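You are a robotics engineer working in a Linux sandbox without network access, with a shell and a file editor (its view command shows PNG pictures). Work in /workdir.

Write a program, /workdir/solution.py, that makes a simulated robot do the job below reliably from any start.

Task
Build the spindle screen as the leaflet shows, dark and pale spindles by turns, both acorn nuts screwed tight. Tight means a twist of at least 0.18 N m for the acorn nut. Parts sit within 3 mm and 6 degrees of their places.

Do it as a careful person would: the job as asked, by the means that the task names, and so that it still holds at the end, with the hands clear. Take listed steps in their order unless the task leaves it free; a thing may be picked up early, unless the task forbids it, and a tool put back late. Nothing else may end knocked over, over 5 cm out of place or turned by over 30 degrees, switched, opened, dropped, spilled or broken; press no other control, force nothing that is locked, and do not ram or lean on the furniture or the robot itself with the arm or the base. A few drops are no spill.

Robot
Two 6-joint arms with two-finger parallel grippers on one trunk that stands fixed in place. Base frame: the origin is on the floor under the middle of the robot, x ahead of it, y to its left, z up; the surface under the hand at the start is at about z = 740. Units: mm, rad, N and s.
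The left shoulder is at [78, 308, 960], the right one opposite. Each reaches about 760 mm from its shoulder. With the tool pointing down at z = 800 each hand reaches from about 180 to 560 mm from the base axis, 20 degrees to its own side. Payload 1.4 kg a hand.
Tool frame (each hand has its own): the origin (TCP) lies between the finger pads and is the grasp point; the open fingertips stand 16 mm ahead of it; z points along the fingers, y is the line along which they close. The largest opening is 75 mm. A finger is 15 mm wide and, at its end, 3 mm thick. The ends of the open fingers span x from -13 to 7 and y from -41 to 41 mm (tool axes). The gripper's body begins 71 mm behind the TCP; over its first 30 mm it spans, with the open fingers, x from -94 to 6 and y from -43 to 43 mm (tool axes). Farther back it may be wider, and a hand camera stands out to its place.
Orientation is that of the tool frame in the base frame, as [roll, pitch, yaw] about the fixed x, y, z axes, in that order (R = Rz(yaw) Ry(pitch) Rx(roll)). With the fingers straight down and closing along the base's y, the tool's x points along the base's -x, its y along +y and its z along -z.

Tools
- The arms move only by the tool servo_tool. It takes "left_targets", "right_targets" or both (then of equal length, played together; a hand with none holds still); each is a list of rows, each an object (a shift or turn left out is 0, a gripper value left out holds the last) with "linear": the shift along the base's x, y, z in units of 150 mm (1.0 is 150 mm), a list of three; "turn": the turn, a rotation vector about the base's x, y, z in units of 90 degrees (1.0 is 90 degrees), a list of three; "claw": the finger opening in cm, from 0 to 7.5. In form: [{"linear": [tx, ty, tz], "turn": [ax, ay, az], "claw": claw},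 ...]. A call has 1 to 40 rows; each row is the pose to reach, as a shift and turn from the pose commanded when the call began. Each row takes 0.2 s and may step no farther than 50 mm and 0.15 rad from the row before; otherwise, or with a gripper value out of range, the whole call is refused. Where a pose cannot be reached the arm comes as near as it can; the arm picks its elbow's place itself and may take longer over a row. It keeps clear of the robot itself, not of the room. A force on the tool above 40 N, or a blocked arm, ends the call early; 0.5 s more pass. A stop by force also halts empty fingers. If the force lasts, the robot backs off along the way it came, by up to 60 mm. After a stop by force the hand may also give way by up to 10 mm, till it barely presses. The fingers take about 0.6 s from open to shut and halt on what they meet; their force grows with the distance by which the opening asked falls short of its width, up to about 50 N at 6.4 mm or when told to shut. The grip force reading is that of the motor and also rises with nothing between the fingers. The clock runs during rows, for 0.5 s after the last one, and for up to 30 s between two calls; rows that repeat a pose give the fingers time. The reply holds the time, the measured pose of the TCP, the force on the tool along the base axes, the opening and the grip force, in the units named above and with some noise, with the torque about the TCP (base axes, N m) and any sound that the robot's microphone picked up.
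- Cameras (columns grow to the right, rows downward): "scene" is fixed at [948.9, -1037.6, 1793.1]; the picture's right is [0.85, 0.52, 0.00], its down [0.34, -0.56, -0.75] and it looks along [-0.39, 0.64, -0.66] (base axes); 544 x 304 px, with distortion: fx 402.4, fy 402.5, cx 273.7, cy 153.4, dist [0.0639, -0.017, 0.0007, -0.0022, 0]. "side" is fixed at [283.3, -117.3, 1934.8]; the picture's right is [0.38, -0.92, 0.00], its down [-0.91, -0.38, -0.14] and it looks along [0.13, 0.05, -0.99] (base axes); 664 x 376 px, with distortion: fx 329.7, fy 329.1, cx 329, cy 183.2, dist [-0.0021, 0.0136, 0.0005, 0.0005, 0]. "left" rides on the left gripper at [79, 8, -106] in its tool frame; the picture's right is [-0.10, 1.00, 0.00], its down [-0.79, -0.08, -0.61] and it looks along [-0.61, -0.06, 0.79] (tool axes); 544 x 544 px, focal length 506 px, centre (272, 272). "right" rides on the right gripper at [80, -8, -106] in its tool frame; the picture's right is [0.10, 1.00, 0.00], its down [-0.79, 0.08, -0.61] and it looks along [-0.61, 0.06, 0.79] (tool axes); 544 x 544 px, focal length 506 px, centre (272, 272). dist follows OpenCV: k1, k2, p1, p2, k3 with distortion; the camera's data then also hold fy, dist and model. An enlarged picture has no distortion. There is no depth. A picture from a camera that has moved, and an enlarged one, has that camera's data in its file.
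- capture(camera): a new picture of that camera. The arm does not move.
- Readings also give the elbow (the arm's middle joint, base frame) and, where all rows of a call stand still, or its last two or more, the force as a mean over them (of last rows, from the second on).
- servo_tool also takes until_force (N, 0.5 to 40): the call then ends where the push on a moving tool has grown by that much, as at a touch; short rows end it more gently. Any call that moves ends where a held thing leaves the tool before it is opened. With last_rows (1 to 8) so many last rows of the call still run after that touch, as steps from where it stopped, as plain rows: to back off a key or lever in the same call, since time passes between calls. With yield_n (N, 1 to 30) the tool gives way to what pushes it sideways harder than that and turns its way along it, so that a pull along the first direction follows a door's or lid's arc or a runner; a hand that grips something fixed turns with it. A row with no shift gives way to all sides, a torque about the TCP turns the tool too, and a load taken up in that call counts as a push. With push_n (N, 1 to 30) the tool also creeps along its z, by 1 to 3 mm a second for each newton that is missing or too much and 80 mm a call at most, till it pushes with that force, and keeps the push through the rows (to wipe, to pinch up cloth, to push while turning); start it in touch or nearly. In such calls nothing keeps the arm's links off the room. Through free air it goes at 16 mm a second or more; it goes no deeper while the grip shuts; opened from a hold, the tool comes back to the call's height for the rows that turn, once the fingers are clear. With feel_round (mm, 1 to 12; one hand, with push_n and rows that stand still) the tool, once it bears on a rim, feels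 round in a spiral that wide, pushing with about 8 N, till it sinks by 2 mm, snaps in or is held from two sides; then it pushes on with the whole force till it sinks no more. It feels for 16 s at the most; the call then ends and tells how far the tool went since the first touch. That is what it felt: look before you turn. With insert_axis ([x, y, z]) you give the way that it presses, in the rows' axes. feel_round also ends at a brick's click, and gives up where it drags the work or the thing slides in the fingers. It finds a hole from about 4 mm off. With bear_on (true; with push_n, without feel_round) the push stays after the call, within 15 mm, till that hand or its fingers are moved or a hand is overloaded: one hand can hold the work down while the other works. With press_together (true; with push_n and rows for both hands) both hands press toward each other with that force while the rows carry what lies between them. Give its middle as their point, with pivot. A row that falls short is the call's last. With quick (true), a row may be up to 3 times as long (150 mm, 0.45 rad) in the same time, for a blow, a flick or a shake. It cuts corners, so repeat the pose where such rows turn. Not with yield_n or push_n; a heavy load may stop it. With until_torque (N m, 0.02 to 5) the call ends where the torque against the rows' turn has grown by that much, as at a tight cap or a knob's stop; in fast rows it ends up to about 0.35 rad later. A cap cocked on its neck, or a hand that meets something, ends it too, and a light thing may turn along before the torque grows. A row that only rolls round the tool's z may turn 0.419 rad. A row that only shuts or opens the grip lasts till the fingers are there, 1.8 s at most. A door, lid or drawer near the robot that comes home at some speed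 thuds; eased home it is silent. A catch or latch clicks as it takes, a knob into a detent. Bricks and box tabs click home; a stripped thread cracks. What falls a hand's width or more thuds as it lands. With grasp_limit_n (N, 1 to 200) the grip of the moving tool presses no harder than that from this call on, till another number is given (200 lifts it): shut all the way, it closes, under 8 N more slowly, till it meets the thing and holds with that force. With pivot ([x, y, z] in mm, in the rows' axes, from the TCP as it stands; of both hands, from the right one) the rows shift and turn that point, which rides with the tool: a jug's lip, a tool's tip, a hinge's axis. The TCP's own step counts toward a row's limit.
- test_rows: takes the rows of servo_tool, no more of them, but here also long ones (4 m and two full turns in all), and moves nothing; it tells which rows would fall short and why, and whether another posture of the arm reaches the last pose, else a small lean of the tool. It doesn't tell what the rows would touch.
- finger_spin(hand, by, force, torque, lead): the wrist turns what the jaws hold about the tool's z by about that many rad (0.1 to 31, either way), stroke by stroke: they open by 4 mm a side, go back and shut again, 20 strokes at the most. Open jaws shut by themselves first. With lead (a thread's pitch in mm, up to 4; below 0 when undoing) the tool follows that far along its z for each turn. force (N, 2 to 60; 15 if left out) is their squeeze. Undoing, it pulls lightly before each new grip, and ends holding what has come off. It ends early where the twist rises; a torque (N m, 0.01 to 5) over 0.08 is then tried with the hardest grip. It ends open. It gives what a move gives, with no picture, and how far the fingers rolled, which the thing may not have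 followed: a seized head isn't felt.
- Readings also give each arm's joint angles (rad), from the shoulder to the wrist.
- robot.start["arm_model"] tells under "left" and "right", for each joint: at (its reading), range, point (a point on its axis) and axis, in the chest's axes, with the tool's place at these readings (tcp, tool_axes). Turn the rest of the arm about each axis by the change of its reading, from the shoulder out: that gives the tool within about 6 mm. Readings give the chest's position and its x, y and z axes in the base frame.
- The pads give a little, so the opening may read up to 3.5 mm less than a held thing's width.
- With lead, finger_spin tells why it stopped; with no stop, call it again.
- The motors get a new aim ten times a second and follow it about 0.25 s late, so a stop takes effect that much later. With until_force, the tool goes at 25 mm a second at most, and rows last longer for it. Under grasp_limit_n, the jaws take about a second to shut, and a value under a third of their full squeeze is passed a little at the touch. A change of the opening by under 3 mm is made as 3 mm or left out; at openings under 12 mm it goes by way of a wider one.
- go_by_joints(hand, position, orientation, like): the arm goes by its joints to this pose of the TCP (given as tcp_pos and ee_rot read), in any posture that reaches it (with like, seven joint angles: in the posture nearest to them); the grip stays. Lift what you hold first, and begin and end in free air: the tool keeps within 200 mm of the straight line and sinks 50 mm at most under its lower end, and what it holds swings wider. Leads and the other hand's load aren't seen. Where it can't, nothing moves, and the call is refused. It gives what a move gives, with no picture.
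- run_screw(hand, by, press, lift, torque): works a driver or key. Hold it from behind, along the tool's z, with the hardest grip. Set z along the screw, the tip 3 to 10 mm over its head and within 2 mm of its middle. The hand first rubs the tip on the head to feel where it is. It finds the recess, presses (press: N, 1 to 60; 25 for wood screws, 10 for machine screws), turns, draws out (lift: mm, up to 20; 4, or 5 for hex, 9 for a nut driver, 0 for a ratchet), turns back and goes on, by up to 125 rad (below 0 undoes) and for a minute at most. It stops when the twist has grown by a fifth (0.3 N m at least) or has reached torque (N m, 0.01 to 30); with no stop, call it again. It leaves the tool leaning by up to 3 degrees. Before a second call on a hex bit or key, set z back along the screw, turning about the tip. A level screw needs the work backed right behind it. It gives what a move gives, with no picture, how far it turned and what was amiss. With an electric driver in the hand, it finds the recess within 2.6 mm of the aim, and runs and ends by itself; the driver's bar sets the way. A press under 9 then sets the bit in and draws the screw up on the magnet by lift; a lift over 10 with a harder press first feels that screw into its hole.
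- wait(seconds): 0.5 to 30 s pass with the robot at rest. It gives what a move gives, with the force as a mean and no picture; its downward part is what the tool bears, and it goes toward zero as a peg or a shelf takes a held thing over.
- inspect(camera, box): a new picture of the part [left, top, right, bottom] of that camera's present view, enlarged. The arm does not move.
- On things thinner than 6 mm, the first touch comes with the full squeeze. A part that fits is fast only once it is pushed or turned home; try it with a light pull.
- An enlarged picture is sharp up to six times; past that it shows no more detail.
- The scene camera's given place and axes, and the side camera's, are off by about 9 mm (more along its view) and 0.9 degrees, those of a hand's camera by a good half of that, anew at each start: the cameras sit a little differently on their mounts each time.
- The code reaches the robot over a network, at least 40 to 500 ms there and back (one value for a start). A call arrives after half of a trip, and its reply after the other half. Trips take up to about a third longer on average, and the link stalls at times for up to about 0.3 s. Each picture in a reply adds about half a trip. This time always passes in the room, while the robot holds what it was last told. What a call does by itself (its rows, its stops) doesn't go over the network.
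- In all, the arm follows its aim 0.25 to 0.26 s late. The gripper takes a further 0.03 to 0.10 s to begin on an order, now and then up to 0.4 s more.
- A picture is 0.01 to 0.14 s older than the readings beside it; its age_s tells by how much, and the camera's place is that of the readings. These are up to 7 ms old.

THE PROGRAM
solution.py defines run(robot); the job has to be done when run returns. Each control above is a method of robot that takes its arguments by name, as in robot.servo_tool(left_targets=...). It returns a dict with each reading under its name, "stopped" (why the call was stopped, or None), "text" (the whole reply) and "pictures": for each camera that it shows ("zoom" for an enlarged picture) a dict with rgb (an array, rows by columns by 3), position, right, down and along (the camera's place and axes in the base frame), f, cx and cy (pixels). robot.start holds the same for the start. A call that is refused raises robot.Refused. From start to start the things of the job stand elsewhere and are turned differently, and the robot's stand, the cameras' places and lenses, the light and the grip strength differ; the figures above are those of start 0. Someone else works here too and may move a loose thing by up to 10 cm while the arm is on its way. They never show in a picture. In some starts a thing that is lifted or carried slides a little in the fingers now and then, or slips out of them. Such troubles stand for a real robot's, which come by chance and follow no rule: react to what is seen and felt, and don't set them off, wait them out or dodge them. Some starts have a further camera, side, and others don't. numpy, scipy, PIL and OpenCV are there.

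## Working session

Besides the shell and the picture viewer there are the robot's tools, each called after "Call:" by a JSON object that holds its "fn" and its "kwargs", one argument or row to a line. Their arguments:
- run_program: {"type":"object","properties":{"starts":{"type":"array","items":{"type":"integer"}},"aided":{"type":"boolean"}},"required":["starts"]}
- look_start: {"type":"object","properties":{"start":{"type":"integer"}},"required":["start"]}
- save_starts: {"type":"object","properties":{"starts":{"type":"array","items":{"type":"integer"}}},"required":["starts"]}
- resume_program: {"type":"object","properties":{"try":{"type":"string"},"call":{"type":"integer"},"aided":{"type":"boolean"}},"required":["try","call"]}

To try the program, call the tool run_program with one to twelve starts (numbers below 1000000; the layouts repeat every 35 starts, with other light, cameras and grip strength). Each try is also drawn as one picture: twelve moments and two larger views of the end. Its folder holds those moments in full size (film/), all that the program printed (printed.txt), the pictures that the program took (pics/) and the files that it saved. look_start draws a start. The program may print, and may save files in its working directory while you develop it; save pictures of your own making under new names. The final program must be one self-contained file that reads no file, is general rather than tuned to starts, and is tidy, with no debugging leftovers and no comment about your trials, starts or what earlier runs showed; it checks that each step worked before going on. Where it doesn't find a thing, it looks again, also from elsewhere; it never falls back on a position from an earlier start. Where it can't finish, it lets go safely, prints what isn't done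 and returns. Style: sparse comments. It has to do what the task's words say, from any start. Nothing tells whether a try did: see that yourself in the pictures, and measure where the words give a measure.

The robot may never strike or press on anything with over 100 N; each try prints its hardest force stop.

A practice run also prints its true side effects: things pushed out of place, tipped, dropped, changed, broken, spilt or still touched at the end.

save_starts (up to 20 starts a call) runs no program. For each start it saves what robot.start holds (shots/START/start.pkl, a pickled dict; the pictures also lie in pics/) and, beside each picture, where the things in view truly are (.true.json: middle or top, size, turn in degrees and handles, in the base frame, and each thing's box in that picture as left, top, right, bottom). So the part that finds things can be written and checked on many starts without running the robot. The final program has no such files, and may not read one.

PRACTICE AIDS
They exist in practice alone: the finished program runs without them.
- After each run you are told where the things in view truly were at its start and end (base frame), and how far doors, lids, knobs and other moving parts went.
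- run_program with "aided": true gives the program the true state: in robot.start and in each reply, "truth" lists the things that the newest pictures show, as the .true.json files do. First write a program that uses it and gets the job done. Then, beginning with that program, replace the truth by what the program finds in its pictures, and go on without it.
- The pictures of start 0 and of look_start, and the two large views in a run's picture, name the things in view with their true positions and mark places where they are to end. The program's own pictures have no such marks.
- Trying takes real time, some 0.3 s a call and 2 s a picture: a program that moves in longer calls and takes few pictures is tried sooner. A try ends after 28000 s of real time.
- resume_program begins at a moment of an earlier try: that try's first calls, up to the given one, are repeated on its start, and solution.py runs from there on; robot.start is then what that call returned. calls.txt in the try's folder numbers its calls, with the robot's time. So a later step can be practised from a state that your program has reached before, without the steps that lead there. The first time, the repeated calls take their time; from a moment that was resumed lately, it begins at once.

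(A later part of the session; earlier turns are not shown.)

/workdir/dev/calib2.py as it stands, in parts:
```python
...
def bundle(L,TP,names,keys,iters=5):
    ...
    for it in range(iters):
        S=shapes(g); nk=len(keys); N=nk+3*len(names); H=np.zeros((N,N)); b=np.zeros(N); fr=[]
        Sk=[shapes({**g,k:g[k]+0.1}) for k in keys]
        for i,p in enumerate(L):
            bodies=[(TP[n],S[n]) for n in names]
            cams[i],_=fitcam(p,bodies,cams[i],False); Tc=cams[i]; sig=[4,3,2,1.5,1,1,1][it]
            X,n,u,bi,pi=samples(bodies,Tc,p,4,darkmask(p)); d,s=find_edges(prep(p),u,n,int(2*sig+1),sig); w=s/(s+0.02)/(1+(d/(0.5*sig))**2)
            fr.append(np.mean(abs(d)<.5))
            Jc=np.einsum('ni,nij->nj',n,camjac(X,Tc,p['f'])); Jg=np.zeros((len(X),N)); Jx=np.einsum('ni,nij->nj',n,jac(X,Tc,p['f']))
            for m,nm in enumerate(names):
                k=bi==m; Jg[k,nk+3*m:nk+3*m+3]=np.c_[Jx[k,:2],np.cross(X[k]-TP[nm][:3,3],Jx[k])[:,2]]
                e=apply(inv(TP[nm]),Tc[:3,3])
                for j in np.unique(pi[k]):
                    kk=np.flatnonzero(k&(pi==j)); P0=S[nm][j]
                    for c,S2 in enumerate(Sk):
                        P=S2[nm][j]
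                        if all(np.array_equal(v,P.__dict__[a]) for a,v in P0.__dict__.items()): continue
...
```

View /tmp/m.png

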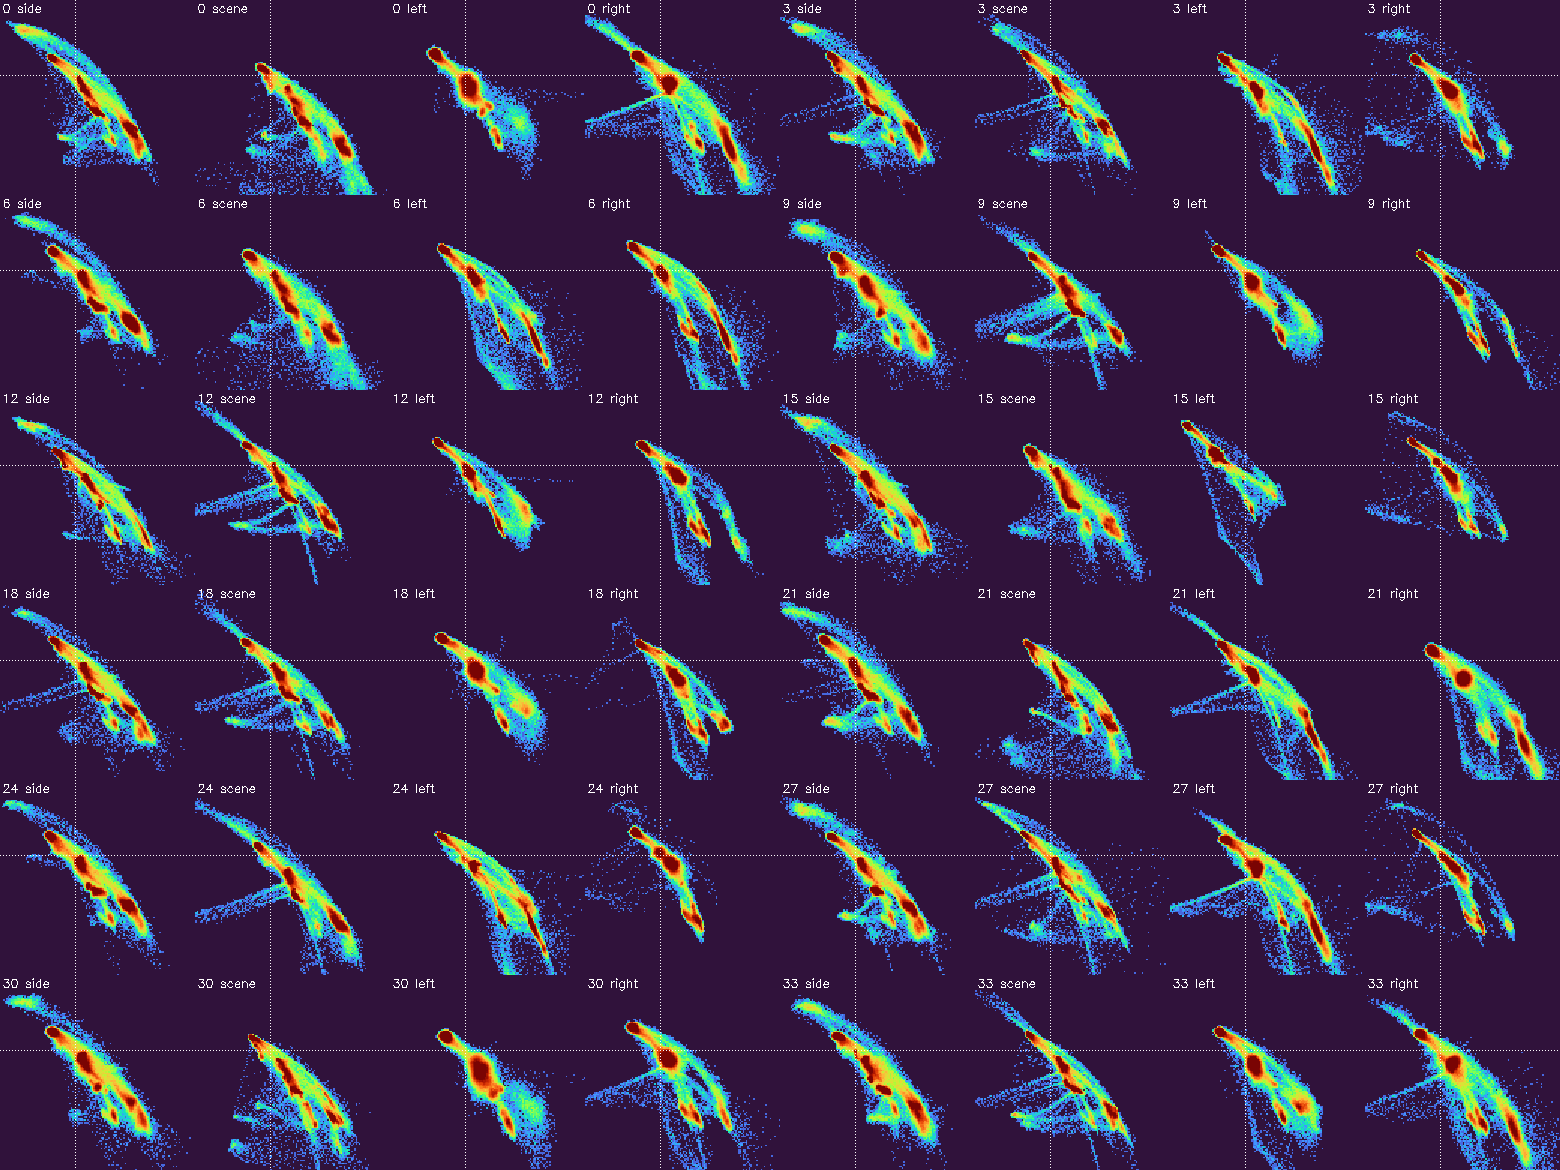

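```bash
mkdir -p /workdir/dev/src && cd /workdir/dev/src && cat > 1_base.py <<'E'
"""Builds the spindle screen.

One Kalman filter holds the poses of the parts and the errors of arms and cameras. Pictures
correct it by fitting the parts' outlines; every move is planned and checked against it.
"""
import itertools

import cv2
import numpy as np
from scipy.spatial import ConvexHull
from scipy.spatial.transform import Rotation

TABLE = 740.0
UP = np.array([0.0, 0.0, 1.0])
DEG = np.pi / 180

# Sizes of the kit, in mm. Each part's frame lies under its middle, with x along its length.
HOLES = 42.0 * np.arange(-3, 4)
ROD_X, ROD_TOP = 168.0, 207.0
PLINTH_TOP, RAIL_HEIGHT = 34.0, 22.0
PIN, SPINDLE_LENGTH = 10.0, 78.0
SLOTS = [(x, -27.5) for x in (-75, -25, 25, 75)] + [(x, 27.5) for x in (-50, 0, 50)]
SPINDLE_END = [(2.4, 0), (4, 3), (4, 10), (7.5, 10), (7.5, 14), (5, 17.5)]
SPINDLE_HALF = {
    "dark": SPINDLE_END + [(5.6, 23), (7.5, 27), (5.1, 29.6), (9.1, 34), (9.8, 39)],
    "pale": SPINDLE_END + [(8, 21), (9, 26), (7.7, 30.8), (4.8, 35), (8, 37), (8, 39)],
}
ROD_PROFILE = [(5, PLINTH_TOP), (5, 191), (4, 193), (4, 205.5), (3, ROD_TOP)]
NUT_PROFILE = [(10, 0), (12, 6), (12, 14), (9, 22), (4, 29), (0.5, 33)]


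class Trouble(Exception):
    """A step that could not be done."""


# ---------------------------------------------------------------- geometry

def unit(v):
    return v / (np.linalg.norm(v, axis=-1, keepdims=True) + 1e-12)


def rot(vector):
    return cv2.Rodrigues(np.array(vector, float))[0]


def rotvec(R):
    return Rotation.from_matrix(R).as_rotvec()


def pose(p=(0, 0, 0), R=np.eye(3)):
    T = np.eye(4)
    T[:3, :3], T[:3, 3] = R, p
    return T


def flat(x, y, yaw, z=TABLE):
    return pose((x, y, z), rot(yaw * UP))


def raised(T, height):
    return pose(height * UP) @ T


def inv(T):
    return np.linalg.inv(T)


def apply(T, X):
    return np.asarray(X, float) @ T[..., :3, :3].swapaxes(-1, -2) + (T[:3, 3] if T.ndim == 2 else T[:, None, :3, 3])


def wrap(angle, period=2 * np.pi):
    return (angle + period / 2) % period - period / 2


def yaw_of(T):
    return np.arctan2(T[1, 0], T[0, 0])


def tilt_of(T):
    return np.arccos(np.clip(T[2, 2], -1, 1))


def tool_pose(p, heading, lean):
    """Fingers down and the camera looking along heading; lean swings the fingers that way."""
    return pose(p, rot(heading * UP) @ rot((0, -lean, 0)) @ np.diag([-1.0, 1.0, -1.0]))


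def corners(lo, hi):
    return np.array(list(itertools.product(*zip(lo, hi))), float)


# A shape gives its outline from an eye as points, directions and outward normals, tells which
# points it hides, how far points are from it, and stands in for itself as a cloud of balls.

class Hull:
    def __init__(self, points, lines=()):
        self.points, self.lines = np.array(points, float), lines
        planes = ConvexHull(self.points).equations
        self.planes = planes[np.unique(planes.round(4), axis=0, return_index=True)[1]]

    def outline(self, eye, step):
        found = []
        for a, b, first, last, count in self.lines:
            a, b = self.points[a], self.points[b]
            X = a + np.linspace(first, last, count)[:, None] * (b - a)
            D = np.tile(unit(b - a), (count, 1))
            N = unit(np.cross(D, X - eye))
            found.append((X, D, N * np.sign(N @ (a - self.points.mean(0)))[:, None]))
        return found

    def heights(self, X):
        return X @ self.planes[:, :3].T + self.planes[:, 3]

    def distance(self, X):
        return self.heights(X).max(-1)

    def hides(self, X, eye, skin=0.05):
        a, b = self.heights(X) + skin, self.heights(eye) + skin
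        t = a / np.where(np.abs(a - b) < 1e-9, 1e-9, a - b)
        enter, leave = np.where(a > 0, t, 0).max(1), np.where(b > 0, t, 1).min(1)
        return (enter < leave) & ~((a > 0) & (b > 0)).any(1)


class Box(Hull):
    def __init__(self, lo, hi, bevel=0.0):
        super().__init__(corners(lo, hi))
        self.lo, self.hi, self.bevel = np.array(lo, float), np.array(hi, float), bevel

    def outline(self, eye, step):
        lo, hi, found = self.lo + self.bevel, self.hi - self.bevel, []
        for a, sb, sc in itertools.product(range(3), (-1, 1), (-1, 1)):
            b, c = (a + 1) % 3, (a + 2) % 3
            p = np.zeros(3)
            p[b], p[c] = (hi if sb > 0 else lo)[b], (hi if sc > 0 else lo)[c]
            faces = int(sb * (eye[b] - p[b]) > 0) + int(sc * (eye[c] - p[c]) > 0)
            if faces == 1 or (faces == 2 and not self.bevel):
                t = np.arange(lo[a] + step / 2, hi[a], step)
                D = np.tile(np.eye(3)[a], (len(t), 1))
                X = p + t[:, None] * D
                N = unit(np.cross(D, X - eye))
                N *= np.sign(N[:, b] * sb + N[:, c] * sc + 1e-9)[:, None]
                found.append((X + self.bevel * N, D, N))
        return found

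    def hides(self, X, eye):
        return super().hides(X, eye, 0.3 * self.bevel + 0.05)

    def balls(self):
        x, y = (np.linspace(a, b, int((b - a) / 14) + 2) for a, b in zip(self.lo[:2], self.hi[:2]))
        return np.array([(a, b, self.hi[2], 0) for a in x for b in y])


class Rim:
    def __init__(self, at, radius):
        self.at, self.radius = np.array(at, float), radius

    def outline(self, eye, step):
        if eye[2] - self.at[2] < 0.2 * np.linalg.norm(eye - self.at) or step > 2.5 * self.radius:
            return []
        a = np.arange(16) * np.pi / 8
        N = np.c_[np.cos(a), np.sin(a), 0 * a]
        return [(self.at + self.radius * N, np.cross(UP, N), N)]


class Lathe:
    def __init__(self, profile, at=(0, 0, 0)):
        self.r, self.z = np.array(profile, float).T
        self.at = np.array(at, float)
        self.levels = np.unique(np.r_[np.arange(self.z[0], self.z[-1]), self.z])
        self.radii = np.maximum(*(np.interp(self.levels + d, self.z, self.r) for d in (-1e-3, 1e-3)))
        self.points = self.at + np.array([(r * np.cos(a), r * np.sin(a), z)
                                          for r, z in profile for a in np.arange(8) * np.pi / 4])

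    def outline(self, eye, step):
        e = eye - self.at
        r, z = np.r_[0, self.r, 0], np.r_[self.z[0], self.z, self.z[-1]]
        dr, dz = np.diff(r), np.diff(z)
        length = np.hypot(dr, dz) + 1e-9
        nr, nz = dz / length, -dr / length
        # Each cone face is in view within this angle of the eye's bearing.
        cosine = (nr * r[:-1] - nz * (e[2] - z[:-1])) / (np.maximum(nr, 1e-6) * (np.hypot(*e[:2]) + 1e-9))
        span = np.arccos(np.clip(cosine, -1, 1))
        rows = []
        for k in range(len(dr)):
            if abs(cosine[k]) < 1 and length[k] > 0.8:
                n = int(np.ceil(length[k] / (step if length[k] > 30 else 0.5 * step)))
                rows += [(r[k] + t * dr[k], z[k] + t * dz[k], span[k], nr[k], nz[k], 0)
                         for t in (np.arange(n) + 0.5) / n]
            if k and dr[k - 1] * dz[k] > dz[k - 1] * dr[k]:
                n = int(abs(span[k] - span[k - 1]) * r[k] / (0.5 * step) + 0.5)
                rows += [(r[k], z[k], span[k - 1] + t * (span[k] - span[k - 1]), nr[k] + nr[k - 1], nz[k] + nz[k - 1], 1)
                         for t in (np.arange(n) + 0.5) / max(n, 1)]
        if not rows:
            return []
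        r, z, span, nr, nz, ring = np.tile(rows, (2, 1)).T
        bearing = np.arctan2(e[1], e[0]) + span * np.repeat([1, -1], len(rows))
        c, s = np.cos(bearing), np.sin(bearing)
        X = np.c_[r * c, r * s, z] + self.at
        D = np.where(ring[:, None] > 0, np.c_[-s, c, 0 * c], np.c_[-nz * c, -nz * s, nr])
        N = unit(np.cross(D, X - eye))
        N *= np.sign((N * np.c_[nr * c, nr * s, nz]).sum(1))[:, None]
        beside = X + 0.5 * N
        free = ~self.hides(beside + 100 * unit(beside - eye), eye)
        return [(X[free], D[free], N[free])]

    def distance(self, X):
        X = X - self.at
        beyond = np.maximum(self.z[0] - X[..., 2], X[..., 2] - self.z[-1])
        return np.maximum(np.hypot(X[..., 0], X[..., 1]) - np.interp(X[..., 2], self.levels, self.radii), beyond)

    def hides(self, X, eye):
        P, d = X - self.at, eye - X
        t = np.clip(-(P[:, :2] * d[:, :2]).sum(1) / ((d[:, :2] ** 2).sum(1) + 1e-9), 0, 1)
        nearest = P + t[:, None] * d
        gap = np.hypot(nearest[:, 0], nearest[:, 1])
        hidden = gap < np.interp(nearest[:, 2], self.levels, self.radii, 0, 0)
        k = np.flatnonzero((gap < self.r.max()) & ~hidden)
        P, d = P[k], d[k]
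        t = (self.levels - P[:, 2:]) / np.where(np.abs(d[:, 2:]) < 1e-6, 1e-6, d[:, 2:])
        inside = np.hypot(P[:, :1] + t * d[:, :1], P[:, 1:2] + t * d[:, 1:2]) < self.radii
        hidden[k] = (inside & (t > 0) & (t < 1)).any(1)
        return hidden

    def balls(self):
        z = np.arange(self.z[-1] - 3, self.z[0], -6.0)
        return np.c_[self.at + np.outer(z, UP), np.interp(z, self.levels, self.radii)]


# ---------------------------------------------------------------- what is known, and how well

class Belief:
    """Joint Gaussian over small errors of all frames."""

    def __init__(self):
        self.frames, self.P = [], np.zeros((0, 0))

    def add(self, frame, count):
        self.frames.append(frame)
        self.P = np.pad(self.P, (0, count))
        return np.arange(len(self.P) - count, len(self.P))

    def nudge(self, delta):
        for frame in self.frames:
            if delta[frame.slots].any():
                frame.nudge(delta[frame.slots])

    def posterior(self, information):
        P = np.linalg.solve(np.eye(len(self.P)) + self.P @ information, self.P)
        return (P + P.T) / 2

    def save(self):
        return self.P.copy(), [dict(vars(frame)) for frame in self.frames]

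    def restore(self, saved):
        self.P = saved[0].copy()
        for frame, values in zip(self.frames, saved[1]):
            vars(frame).update(values)


def spread(across, up, tilt, turn):
    """Standard deviations of a pose, from mm and degrees."""
    return np.array([across, across, up, tilt * DEG, tilt * DEG, turn * DEG])


class Frame:
    def __init__(self, belief, parent, T, sd):
        self.belief, self.slots = belief, belief.add(self, len(sd))
        self.place(parent, T, sd)

    def place(self, parent, T, sd):
        self.parent, self.T = parent, T
        self.belief.P[self.slots], self.belief.P[:, self.slots] = 0, 0
        self.loosen(sd)

    def loosen(self, sd):
        self.belief.P[self.slots, self.slots] += np.square(sd)

    def nudge(self, delta):
        self.T = self.T @ pose(delta[:3], rot(delta[3:]))

    def world(self):
        return self.T if self.parent is None else self.parent.world() @ self.T

    def own_twists(self):
        W = self.world()
        axes = W[:3, :3].T
        return np.block([[axes, 0 * axes], [np.cross(W[:3, 3], axes), axes]]).T

    def twists(self):
        """How each error moves this frame: a point X goes by v + w x X, with (v, w) a column."""
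        A = np.zeros((6, len(self.belief.P))) if self.parent is None else self.parent.twists()
        A[:, self.slots] = self.own_twists()
        return A

    def doubt(self, other, point):
        """Largest standard deviation of one of this frame's points, relative to another frame."""
        A = self.twists() - other.twists()
        A = A[:3] + np.cross(A[3:].T, apply(self.world(), point)).T
        return np.sqrt(np.linalg.eigvalsh(A @ self.belief.P @ A.T)[-1])


class Body(Frame):
    def __init__(self, belief, name, solids, rims=(), patches=()):
        super().__init__(belief, None, pose(), np.zeros(6))
        self.name, self.solids, self.rims, self.patches = name, solids, list(rims), patches
        self.known = False
        self.points = np.vstack([solid.points for solid in solids])
        self.balls = np.vstack([solid.balls() for solid in solids if not type(solid) is Hull] or [np.zeros((0, 4))])

    def put(self, parent, T, sd):
        self.place(parent, T, sd)
        self.known = True

    def present(self):
        return self.known and (not isinstance(self.parent, Body) or self.parent.present())

    def at(self, *point):
        return apply(self.world(), point or (0, 0, 0))

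    def cloud(self, T=None):
        return np.c_[apply(self.world() if T is None else T, self.balls[:, :3]), self.balls[:, 3]]


def make_plinth(belief):
    solids = [Box((-200, -50, 0), (200, 50, 20), 4), Box((-190, -26, 20), (190, 26, PLINTH_TOP))]
    rods = [Lathe(ROD_PROFILE, (x, 0, 0)) for x in (-ROD_X, ROD_X)]
    return Body(belief, "plinth", solids + rods, [Rim((x, 0, PLINTH_TOP), 4.2) for x in HOLES],
                [("red", np.vstack([solid.points for solid in solids]))])


def make_rail(belief, inlaid):
    length, width = (190, 17) if inlaid else (185, 13)
    bar = Box((-length, -width, 0), (length, width, RAIL_HEIGHT))
    rims = [Rim((x, 0, RAIL_HEIGHT), 5.9 if inlaid else 5.7) for x in (-ROD_X, ROD_X)]
    if inlaid:
        inlay = corners((-145, -10, RAIL_HEIGHT), (145, 10, RAIL_HEIGHT))
        return Body(belief, "inlaid rail", [bar], rims, [("red", bar.points), ("bright", inlay)])
    rims += [Rim((x, 0, RAIL_HEIGHT), 4.5) for x in HOLES]
    return Body(belief, "pierced rail", [bar], rims, [("red", bar.points)])


def make_rack(belief, shade):
    block = Box((-98, -50, 0), (98, 50, 20))
    return Body(belief, shade + " rack", [block], [], [("yellow", block.points)])


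def make_spindle(belief, shade):
    half = SPINDLE_HALF[shade]
    profile = half + [(r, SPINDLE_LENGTH - z) for r, z in half[-2::-1]]
    return Body(belief, shade + " spindle", [Lathe(profile)])


def make_nut(belief):
    acorn = Lathe(NUT_PROFILE)
    return Body(belief, "nut", [acorn], [], [("yellow", acorn.points)])


E
cat > 2_arm.py <<'E'
# ---------------------------------------------------------------- arms

# From each joint to the next, the joints' axes and their ranges.
LINKS = np.array([(0, 0, 0), (20, 0, 0), (0, 0, 264), (-60, 0, 245), (0, 0, 74), (0, 0, 0), (44, 0, 166.4)])
AXES = np.eye(3)[[2, 1, 1, 1, 0, 2]]
LOWEST = np.array([-2.5, -1.53, 0.03, -1.536, -1.53, -2.06])
HIGHEST = np.array([2.5, 2.05, 3.04, 1.536, 1.53, 2.06])

# One finger, with y counted from its pad, and the edges of it that the hand's camera sees.
FINGER = np.array([(6.19, 0, 16), (6.65, 2.74, 16.94), (6.64, 7.65, -11.1), (6.6, 24.59, -51.69),
                   (-17.03, 0, 2.18), (-4.4, 0, 16), (-57.28, 2.75, -42.03), (6.19, 0, -58), (-70, 0, -58),
                   (-70, 25, -58), (6.6, 25, -58), (-4.4, 2.74, 16.5)])
FINGER_EDGES = [(1, 2, 0.15, 0.85, 8), (2, 3, 0.1, 0.7, 12), (0, 1, 0.3, 0.7, 2), (5, 4, 0.3, 0.8, 3), (4, 6, 0.1, 0.9, 12)]
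PALM = Box((-94, -45, -101), (7, 45, -57))
HAND_BALLS = np.array([(-44, 0, z, 33) for z in (-115, -140, -166)] + [(x, 0, -116, 12) for x in range(0, 71, 14)])


class Joints(Frame):
    """The arm's chain; its errors are offsets of the joints and their give under gravity."""

    def __init__(self, belief, base):
        super().__init__(belief, base, pose(), DEG * np.array([0.3, 0.5, 0.7, 3, 0.7, 1.5, 0.04, 0.08, 0.2, 0.25]))
        self.errors = DEG * np.array([0, 0, 0, 0, 0, 0, 0.04, 0.1, 0.4, 0.5])
        self.q, self.load = np.zeros(6), 0.0

    @staticmethod
    def chain(q):
        frames = [pose(link, rot(axis * angle)) for link, axis, angle in zip(LINKS, AXES, q)] + [pose(LINKS[6])]
        return np.array(list(itertools.accumulate(frames, np.matmul)))

    @staticmethod
    def solve(T):
        """Joint angles for tool poses, how many mm of stretch are to spare, and balls round the links."""
        R = T[..., :3, :3]
        wrist = T[..., :3, 3] - R @ LINKS[6]
        swing = np.arctan2(wrist[..., 1], wrist[..., 0])
        c, s = np.cos(swing)[..., None], np.sin(swing)[..., None]
        radial, across = c * R[..., 0, :] + s * R[..., 1, :], c * R[..., 1, :] - s * R[..., 0, :]
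        pitch = np.arctan2(radial[..., 2], R[..., 2, 2]) % (2 * np.pi)
        r = np.hypot(wrist[..., 0], wrist[..., 1]) - LINKS[1, 0] - LINKS[4, 2] * np.sin(pitch)
        z = wrist[..., 2] - LINKS[4, 2] * np.cos(pitch)
        upper, fore = LINKS[2, 2], np.linalg.norm(LINKS[3])
        bend = np.arccos(np.clip((r * r + z * z - upper ** 2 - fore ** 2) / (2 * upper * fore), -1, 1))
        shoulder = np.arctan2(r, z) - np.arctan2(fore * np.sin(bend), upper + fore * np.cos(bend))
        elbow = bend - np.arctan2(LINKS[3, 0], LINKS[3, 2])
        q = np.stack([swing, shoulder, elbow, pitch - shoulder - elbow, -np.arcsin(np.clip(across[..., 2], -1, 1)),
                      np.arctan2(across[..., 0], across[..., 1])], -1)
        top = upper * np.stack([np.sin(shoulder), np.cos(shoulder)])
        end = np.stack([r, z])
        motor = end + LINKS[4, 2] * np.stack([np.sin(pitch), np.cos(pitch)]) - 62 * np.stack([np.cos(pitch), -np.sin(pitch)])
        spots = [t * top for t in (0.2, 0.4, 0.6, 0.8)] + [top + t * (end - top) for t in np.linspace(0, 1, 7)] + [motor]
        out, up = np.moveaxis(np.array(spots), 0, -1)
        out = out + LINKS[1, 0]
        return q, upper + fore - np.hypot(r, z), np.stack([out * c, out * s, up, np.full_like(up, 40)], -1)

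    def error_map(self, q):
        F = self.chain(q)
        p = F[:, :3, 3]
        weights = [(1, (p[1] + p[2]) / 2, 12), (2, (p[2] + p[3]) / 2, 12), (3, p[4], 4),
                   (5, apply(F[6], (-45, 0, -100)), 10), (5, p[6], self.load)]
        M = np.eye(6, 10)
        for j in range(1, 5):
            moment = sum(np.cross(at - p[j], -newtons * UP) for link, at, newtons in weights if link >= j)
            M[j, 5 + j] = moment @ F[j, :3, :3] @ AXES[j] / 1000
        return M

    def nudge(self, delta):
        self.errors = self.errors + delta
        self.T = self.chain(self.q + self.map @ self.errors)[6]

    def follow(self, q):
        self.q, self.map = q, self.error_map(q)
        self.nudge(0)

    def own_twists(self):
        F = self.parent.world() @ self.chain(self.q + self.map @ self.errors)[:6]
        axes = np.einsum("jab,jb->ja", F[:, :3, :3], AXES)
        return np.c_[np.cross(F[:, :3, 3], axes), axes].T @ self.map


class Arm(Frame):
    """The true tool frame. Its own error is what the chain's model misses; that fades as it moves."""

    WANDER = spread(0.5, 0.5, 0.12, 0.15)

    def __init__(self, belief, name, start):
        self.name, self.side = name, 1 if name == "left" else -1
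        points = np.array(start["arm_model"][name]["point"]) + start["chest position"]
        self.foot = pose((points[0, 0], points[0, 1], points[1, 2]))
        self.base = Frame(belief, None, self.foot, [15, 4, 6, 0.2 * DEG, 0.8 * DEG, 0.2 * DEG])
        self.joints = Joints(belief, self.base)
        super().__init__(belief, self.joints, pose(), self.WANDER)
        self.reading, self.opening, self.held = None, None, None
        self.note(start)
        self.command = self.reading
        self.mount = inv(self.reading) @ camera_pose(start["pictures"][name])
        self.camera = Frame(belief, self, self.mount, spread(4, 4, 0.5, 0.5))
        self.balls = np.vstack([HAND_BALLS, np.r_[apply(self.mount, (0, 0, -12)), 20]])

    def note(self, reply):
        opening = reply[self.name + "_opening"]
        if opening != self.opening:
            self.opening, self.fingers = opening, fingers_at(opening)
        self.force = np.array(reply[self.name + "_wrist_force"])
        self.read(pose(reply[self.name + "_tcp_pos"], Rotation.from_euler("xyz", reply[self.name + "_ee_rot"]).as_matrix()))

    def read(self, T):
        if self.reading is not None:
            step = inv(self.reading) @ T
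            way = np.linalg.norm(step[:3, 3]) + 200 * np.linalg.norm(rotvec(step[:3, :3]))
            keep = np.exp(-way / 30)
            self.T = pose(keep * self.T[:3, 3], rot(keep * rotvec(self.T[:3, :3])))
            self.belief.P[self.slots] *= keep
            self.belief.P[:, self.slots] *= keep
            self.loosen(self.WANDER * np.sqrt(1 - keep ** 2))
        self.reading = T
        self.joints.follow(Joints.solve(inv(self.foot) @ T)[0])

    def reading_for(self, T):
        """What the readings say when the tool is truly at T."""
        q = Joints.solve(inv(self.base.T) @ T @ inv(self.T))[0]
        return self.foot @ Joints.chain(q - self.joints.error_map(q) @ self.joints.errors)[6]

    def reach(self, T):
        """About how many mm the poses lie inside the arm's reach, and the links' balls there."""
        q, spare, balls = Joints.solve(inv(self.base.T) @ T)
        q = q - self.joints.map @ self.joints.errors
        balls[..., :3] = apply(self.base.T, balls[..., :3])
        return np.minimum(spare - 4, 200 * np.minimum(q - LOWEST, HIGHEST - q).min(-1)), balls

    def bearing(self, p):
        return np.arctan2(p[1] - self.foot[1, 3], p[0] - self.foot[0, 3])

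    def link_balls(self):
        W = self.world()
        return np.vstack([self.reach(W)[1], np.c_[apply(W, self.balls[:, :3]), self.balls[:, 3]]])

    def cloud(self):
        ends = np.vstack([PALM.points] + [finger.points for finger in self.fingers])
        return np.vstack([self.link_balls(), np.c_[apply(self.world(), ends), np.full(len(ends), 20)]])


def fingers_at(opening):
    """Each finger as two convex pieces, tip and root."""
    pieces = []
    for side in (1, -1):
        points = (FINGER + (0, opening / 2, 0)) * (1, side, 1)
        knee = np.array([(-29, side * opening / 2, -11.1), (-29, side * (opening / 2 + 7.65), -11.1),
                         (6.19, side * opening / 2, -11.1), points[2]])
        pieces += [Hull(np.vstack([points[[0, 1, 4, 5, 11]], knee])), Hull(np.vstack([points[[3, 6, 7, 8, 9, 10]], knee]))]
    return pieces


def camera_pose(picture):
    u, _, v = np.linalg.svd(np.array([picture["right"], picture["down"], picture["along"]], float).T)
    return pose(picture["position"], u @ v)


E
cat > 3_vision.py <<'E'
# ---------------------------------------------------------------- pictures

class View:
    """A picture together with the frame of the camera that took it."""

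    def __init__(self, name, picture, camera):
        self.name, self.camera, self.rgb = name, camera, picture["rgb"]
        self.f, self.centre = picture["f"], np.array([picture["cx"], picture["cy"]])
        self.size = np.array(self.rgb.shape[1::-1])
        self.light = cv2.GaussianBlur((self.rgb.astype(np.float32) / 255) ** 2.2, (0, 0), 0.7)
        self.maps = {}

    def eye(self):
        return self.camera.world()[:3, 3]

    def project(self, X):
        C = apply(inv(self.camera.world()), X)
        depth = np.maximum(C[..., 2], 1e-3)
        return C[..., :2] / depth[..., None] * self.f + self.centre, depth

    def covers(self, X, border=4):
        u, depth = self.project(X)
        return (depth > 20) & (u > border).all(-1) & (u < self.size - border).all(-1)

    def flow(self, X):
        """Pixel motion of points for a twist of their body."""
        u, depth = self.project(X)
        J = np.concatenate([np.tile(self.f * np.eye(2), (len(X), 1, 1)), (self.centre - u)[:, :, None]], 2)
        J = J / depth[:, None, None] @ self.camera.world()[:3, :3].T
        return np.concatenate([J, np.cross(X[:, None], J)], 2)

    def edges(self, u, normal, width):
        """Offset along the normal to the likeliest edge near each pixel, and that edge's strength."""
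        reach = int(2 * width.max() + 1)
        k = np.arange(-reach - 0.5, reach + 0.75, 0.5)
        line = 0
        for aside in (-1.2, 0, 1.2):
            xy = (u - 0.5 + aside * normal[:, ::-1] * (-1, 1))[:, None] + k[:, None] * normal[:, None]
            line = line + cv2.remap(self.light, xy.astype(np.float32), None, cv2.INTER_CUBIC,
                                    borderMode=cv2.BORDER_REPLICATE) / 3
        level = 1.8 * (np.maximum(line, 0).mean((1, 2)) + 0.004) ** 0.55
        G, k = contrast(line[:, 2:] - line[:, :-2]) / level[:, None], k[1:-1]
        peak = np.zeros(G.shape, bool)
        peak[:, 1:-1] = (G[:, 1:-1] >= G[:, 2:]) & (G[:, 1:-1] > G[:, :-2])
        merit = peak * G / (G + 0.02) * np.exp(-0.5 * (k / width[:, None]) ** 2)
        i, j = np.arange(len(u)), np.clip(merit.argmax(1), 1, len(k) - 2)
        a, b, c = G[i, j - 1], G[i, j], G[i, j + 1]
        return k[j] + 0.5 * np.clip(0.5 * (a - c) / (a - 2 * b + c - 1e-9), -1, 1), peak[i, j] * b

    def edge_maps(self, blur):
        """For eight directions, how much each pixel looks like an edge across that direction."""
        if blur not in self.maps:
            image = cv2.GaussianBlur(self.light, (0, 0), 0.8) ** 0.35
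            gx, gy = (cv2.Sobel(image, cv2.CV_32F, a, 1 - a) / 8 for a in (1, 0))
            G = np.array([contrast(float(np.cos(a)) * gx + float(np.sin(a)) * gy) for a in np.arange(8) * np.pi / 8])
            G = G / (G + 0.02)
            self.maps[blur] = np.array([np.pad(cv2.GaussianBlur(g, (0, 0), blur), 1) for g in G - 0.8 * np.roll(G, 4, 0)])
        return self.maps[blur]

    def tints(self, X):
        """Log red/green, log green/blue and brightness where a grid of points shows."""
        image = cv2.GaussianBlur(self.rgb.astype(np.float32), (0, 0), 0.7) + 4
        u = np.clip(self.project(X)[0] - 0.5, -9, 9999).astype(np.float32)
        r, g, b = cv2.split(cv2.remap(image, u, None, cv2.INTER_LINEAR, borderMode=cv2.BORDER_REPLICATE))
        return np.log(r / g), np.log(g / b), g


def contrast(change):
    grey = change.mean(-1)
    return np.sqrt(grey ** 2 + 6 * ((change - grey[..., None]) ** 2).mean(-1))


class Grid:
    """Cells over the table top, as seen from above."""

    CELL = 3.0
    ORIGIN = np.array([90.0, -720.0])
    SHAPE = (270, 480)

    @classmethod
    def points(cls, height):
        xy = np.moveaxis(np.indices(cls.SHAPE), 0, -1) * cls.CELL + cls.ORIGIN
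        return np.dstack([xy, np.full(cls.SHAPE, TABLE + height)])

    @classmethod
    def cells(cls, X):
        return np.round((X[..., :2] - cls.ORIGIN) / cls.CELL).astype(int)

    @staticmethod
    def fill(image, cells, value=1):
        return cv2.fillConvexPoly(image, cv2.convexHull(np.int32(cells[:, ::-1])), value)

    @classmethod
    def grown(cls, mask, mm):
        return cv2.distanceTransform(np.uint8(mask == 0), cv2.DIST_L2, 5) * cls.CELL <= mm


class Vision:
    GOOD = 0.42
    LEVEL = 11.0

    def __init__(self, belief, arms, bodies):
        self.belief, self.arms, self.bodies = belief, arms, bodies
        self.random = np.random.default_rng(0)
        self.table_tint = {}

    def hidden(self, view, X, bodies=()):
        eye, hidden = view.eye(), np.zeros(len(X), bool)
        for frame, solids in [(b, b.solids) for b in bodies] + [(a, a.fingers + [PALM]) for a in self.arms]:
            back = inv(frame.world())
            local, local_eye = apply(back, X), apply(back, eye)
            for solid in solids:
                hidden |= solid.hides(local, local_eye)
        depth = np.linalg.norm(X - eye, axis=1)
        ray = (X - eye) / depth[:, None]
        for arm in self.arms:
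            for ball in arm.link_balls() if view.camera.parent is not arm else ():
                along = ray @ (ball[:3] - eye)
                hidden |= (along > 0) & (along < depth) & (((ball[:3] - eye) ** 2).sum() - along ** 2 < (ball[3] + 8) ** 2)
        return hidden

    def outlines(self, view, bodies, screened=True):
        """For each body in view: points of its outline in its own frame, and their normals in the picture."""
        eye, rows, near = view.eye(), [], []
        for body in self.bodies if screened else bodies:
            W = body.world()
            if not body.present() or not view.covers(apply(W, np.vstack([body.points, body.balls[:, :3]])), -150).any():
                continue
            near.append(body)
            step = np.clip(10 * np.linalg.norm(W[:3, 3] - eye) / view.f, 3, 14)
            for shape in body.solids + body.rims if body in bodies else ():
                for X, D, N in shape.outline(apply(inv(W), eye), step):
                    rows.append(np.c_[X, apply(W, X), D @ W[:3, :3].T, N @ W[:3, :3].T, np.full(len(X), len(near) - 1)])
        rows = np.vstack(rows + [np.zeros((0, 13))])
        rows = rows[view.covers(rows[:, 3:6])]
        if screened and len(rows):
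            X = rows[:, 3:6]
            rows = rows[~self.hidden(view, X + 0.4 * rows[:, 9:12] + 0.5 * unit(eye - X), near)]
        along = view.project(rows[:, 3:6] + 0.1 * rows[:, 6:9])[0] - view.project(rows[:, 3:6])[0]
        normal = unit(along[:, ::-1] * (1, -1))
        return {body: (rows[k, :3], normal[k]) for i, body in enumerate(near) if (k := rows[:, 12] == i).sum() >= 6}

    def align(self, view, outlines, P):
        """Random search over the few ways in which these outlines may be far off, as P has it."""
        X = np.vstack([apply(body.world(), local) for body, (local, _) in outlines.items()])
        normal = np.vstack([n for _, n in outlines.values()])
        owner = np.repeat(np.arange(len(outlines)), [len(n) for _, n in outlines.values()])
        k = self.random.permutation(len(X))[:300]
        A = np.array([body.twists() - view.camera.twists() for body in outlines])
        G = (view.flow(X[k]) @ A[owner[k]]).reshape(2 * len(k), -1)
        variance, modes = np.linalg.eigh(G @ P @ G.T) if len(k) < 60 else self.main_modes(G, P)
        keep = np.flatnonzero(variance > 1.8 ** 2 * len(k))[::-1][:6]
        if not len(keep):
            return np.zeros(len(P)), P
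        modes, size = modes[:, keep], np.sqrt(variance[keep])
        pixels = size / np.sqrt(len(k))
        u = view.project(X[k])[0]
        direction = np.round(np.arctan2(normal[k, 1], normal[k, 0]) / (np.pi / 8)).astype(int) % 8
        z = 1.3 * self.random.normal(size=(int(np.clip(30 * np.prod(pixels / 1.5), 300, 9000)), len(keep)))
        for blur, stride in ((3.0, 3.0), (3.0, 2.0), (1.2, 1.2), (1.2, 0.6), (1.2, 0.0)):
            v = np.clip(u + (z @ (modes * size).T).reshape(len(z), -1, 2) + 1, 0, view.size + 1).astype(int)
            merit = view.edge_maps(blur)[direction, v[..., 1], v[..., 0]].mean(1) - 0.002 * (z * z).sum(1)
            best = z[np.argsort(-merit)[:25]]
            z = np.vstack([best, np.repeat(best, 40, 0) + self.random.normal(size=(1000, len(keep))) * stride / pixels])
        gain = P @ G.T @ modes / size
        return gain @ best[0], P - gain * (1 - (1.5 / pixels) ** 2) @ gain.T

    @staticmethod
    def main_modes(G, P):
        Q, R = np.linalg.qr(G)
        variance, modes = np.linalg.eigh(R @ P @ R.T)
        return variance, Q @ modes

    def fit(self, view, bodies, start=None, screened=True):
        """Fits the bodies' outlines to the picture. Gives each one's match, and the surprise in it."""
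        belief = self.belief
        moved, P = start or (np.zeros(len(belief.P)), belief.P)
        belief.nudge(moved)
        outlines = self.outlines(view, bodies, screened)
        standing = [body for body in outlines if not any(body.parent is arm for arm in self.arms)]
        for group in [standing, standing] + [[body] for body in outlines]:
            if any(self.blur(view, body, outlines[body][0], P) > 3 for body in group if body in outlines):
                delta, narrowed = self.align(view, {body: outlines[body] for body in group if body in outlines}, P)
                belief.nudge(delta)
                moved = moved + delta
                P = narrowed + (0.02 * P if group is standing else 0)
                if group is standing:
                    outlines = self.outlines(view, bodies, screened)
        match, surprise = {}, 0.0
        for k, width in enumerate((4, 3, 2.2, 1.6, 1.2, 1, 1)):
            if k in (0, 4):
                outlines = self.outlines(view, bodies, screened)
            information, pull, match = np.zeros(P.shape), np.zeros(len(P)), {}
            for body, (local, normal) in outlines.items():
                X, A = apply(body.world(), local), body.twists() - view.camera.twists()
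                u, depth = view.project(X)
                rough = np.hypot(0.8, 0.12 * view.f / depth)
                offset, strength = view.edges(u, normal, np.hypot(width, 0.5 * rough))
                weight = strength / (strength + 0.02) / (1 + (offset / (0.55 * width)) ** 2) / rough ** 2
                weight *= min(1.0, 80 / len(X)) / width
                H = np.einsum("ni,nij->nj", normal, view.flow(X))
                normal_matrix = H.T @ (weight[:, None] * H)
                information += A.T @ normal_matrix @ A
                pull += A.T @ (H.T @ (weight * offset) + normal_matrix @ A @ moved)
                match[body] = np.mean((np.abs(offset) < rough) * np.clip(strength / 0.015 - 0.4, 0, 1)), len(X)
            P = belief.posterior(information)
            belief.nudge(P @ pull - moved)
            moved = P @ pull
            surprise = moved @ (pull - information @ moved)
        belief.P = P
        return match, surprise

    @staticmethod
    def blur(view, body, local, P):
        H = view.flow(apply(body.world(), local[::4])).reshape(-1, 6)
        A = body.twists() - view.camera.twists()
        return np.sqrt(2 * np.mean((H @ (A @ P @ A.T) * H).sum(1)))

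    def colours(self, view, height):
        """What each cell of the table looks like, as masks."""
        X = Grid.points(height)
        seen = view.covers(X, 1)
        seen[seen] = ~self.hidden(view, X[seen])
        a, b, level = view.tints(X)
        if view.name not in self.table_tint:
            k = seen & (X[..., 0] > 250) & (level > 45)
            counts, *bins = np.histogram2d(a[k], b[k], 70, [(-0.7, 0.7)] * 2)
            i, j = np.unravel_index(cv2.GaussianBlur(counts, (0, 0), 1).argmax(), counts.shape)
            k &= np.hypot(a - bins[0][i] - 0.01, b - bins[1][j] - 0.01) < 0.06
            self.table_tint[view.name] = [np.median(c[k]) for c in (a, b, level)]
        a0, b0, level0 = self.table_tint[view.name]
        a, b = a - a0, b - b0
        table = seen & (np.abs(a + b) < 0.2) & (np.abs(a - b) < 0.2)
        red = seen & (a > 0.36) & (a > 0.2 + 0.42 * b)
        yellow = seen & ~red & (b > 0.42) & (a > 0.15)
        bright = seen & ~(table | red | yellow) & (level > 0.9 * level0)
        return {"table": table, "red": red, "yellow": yellow, "bright": bright}

    def shadow(self, view, X):
        """Where points seem to lie on the level that the search looks at."""
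        eye = view.eye()
        return eye + (X - eye) * ((TABLE + self.LEVEL - eye[2]) / np.minimum(X[:, 2] - eye[2], -20))[:, None]

    def search(self, view, colours, body, allowed, near=None):
        """Best place of a standing body by colour: its merit, its pose, and how sure that is."""
        taken = np.zeros(Grid.SHAPE, np.uint8)
        for other in self.bodies:
            if other is not body and other.present():
                for solid in other.solids:
                    Grid.fill(taken, Grid.cells(self.shadow(view, apply(other.world(), solid.points))))
        free = ~Grid.grown(taken, 3)
        masks = {name: np.float32(mask & (free | (name == "table"))) for name, mask in colours.items()}
        seen = sum(masks.values())
        inside = {name: 1.4 * masks[name] - 0.4 * seen - 0.6 * masks["table"] - 0.3 * ~free for name, _ in body.patches}
        around = masks["table"] - masks[body.patches[0][0]]
        round_body = isinstance(body.solids[0], Lathe)
        if round_body:
            yaws = np.zeros(1)
        elif near is None:
            yaws = np.arange(0, 180, 2.5) * DEG
        else:
            yaws = yaw_of(near) + np.arange(-45, 46, 2.5) * DEG
        middle = near[:2, 3] if near is not None else Grid.points(0)[allowed & (seen > 0)][:, :2].mean(0)
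        half = int(np.hypot(*body.points[:, :2].max(0)) / Grid.CELL) + 18
        merits = []
        for yaw in yaws:
            stencil = np.zeros((2 * half + 1,) * 2, np.uint8)
            for k, (_, points) in enumerate(body.patches):
                shape = self.shadow(view, apply(flat(*middle, yaw), points))[:, :2] - middle
                Grid.fill(stencil, np.round(shape / Grid.CELL) + half, k + 1)
            ring = Grid.grown(stencil, 13) & ~Grid.grown(stencil, 3)
            terms = [(0.65 / len(inside), inside[name], stencil == k + 1) for k, (name, _) in enumerate(body.patches)]
            merits.append(sum(share * cv2.filter2D(np.float32(image), -1, np.float32(part / max(part.sum(), 1)),
                                                   borderType=cv2.BORDER_CONSTANT)
                              for share, image, part in terms + [(0.35, around, ring)]))
        merits = np.where(allowed, merits, -1)
        k, i, j = np.nonzero(merits >= merits.max() - 0.03 * abs(merits.max()))
        close = np.c_[np.c_[i, j] * Grid.CELL + Grid.ORIGIN, yaws[k]]
        best = close[merits[k, i, j].argmax()]
        T = flat(*best)
        off = np.c_[(close[:, :2] - best[:2]) @ T[:2, :2], wrap(close[:, 2] - best[2], np.pi)]
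        return merits.max(), T, np.hypot(np.sqrt((off ** 2).mean(0)), (4, 4, 0 if round_body else 1.5 * DEG))


E
```

```text
(no output)
```

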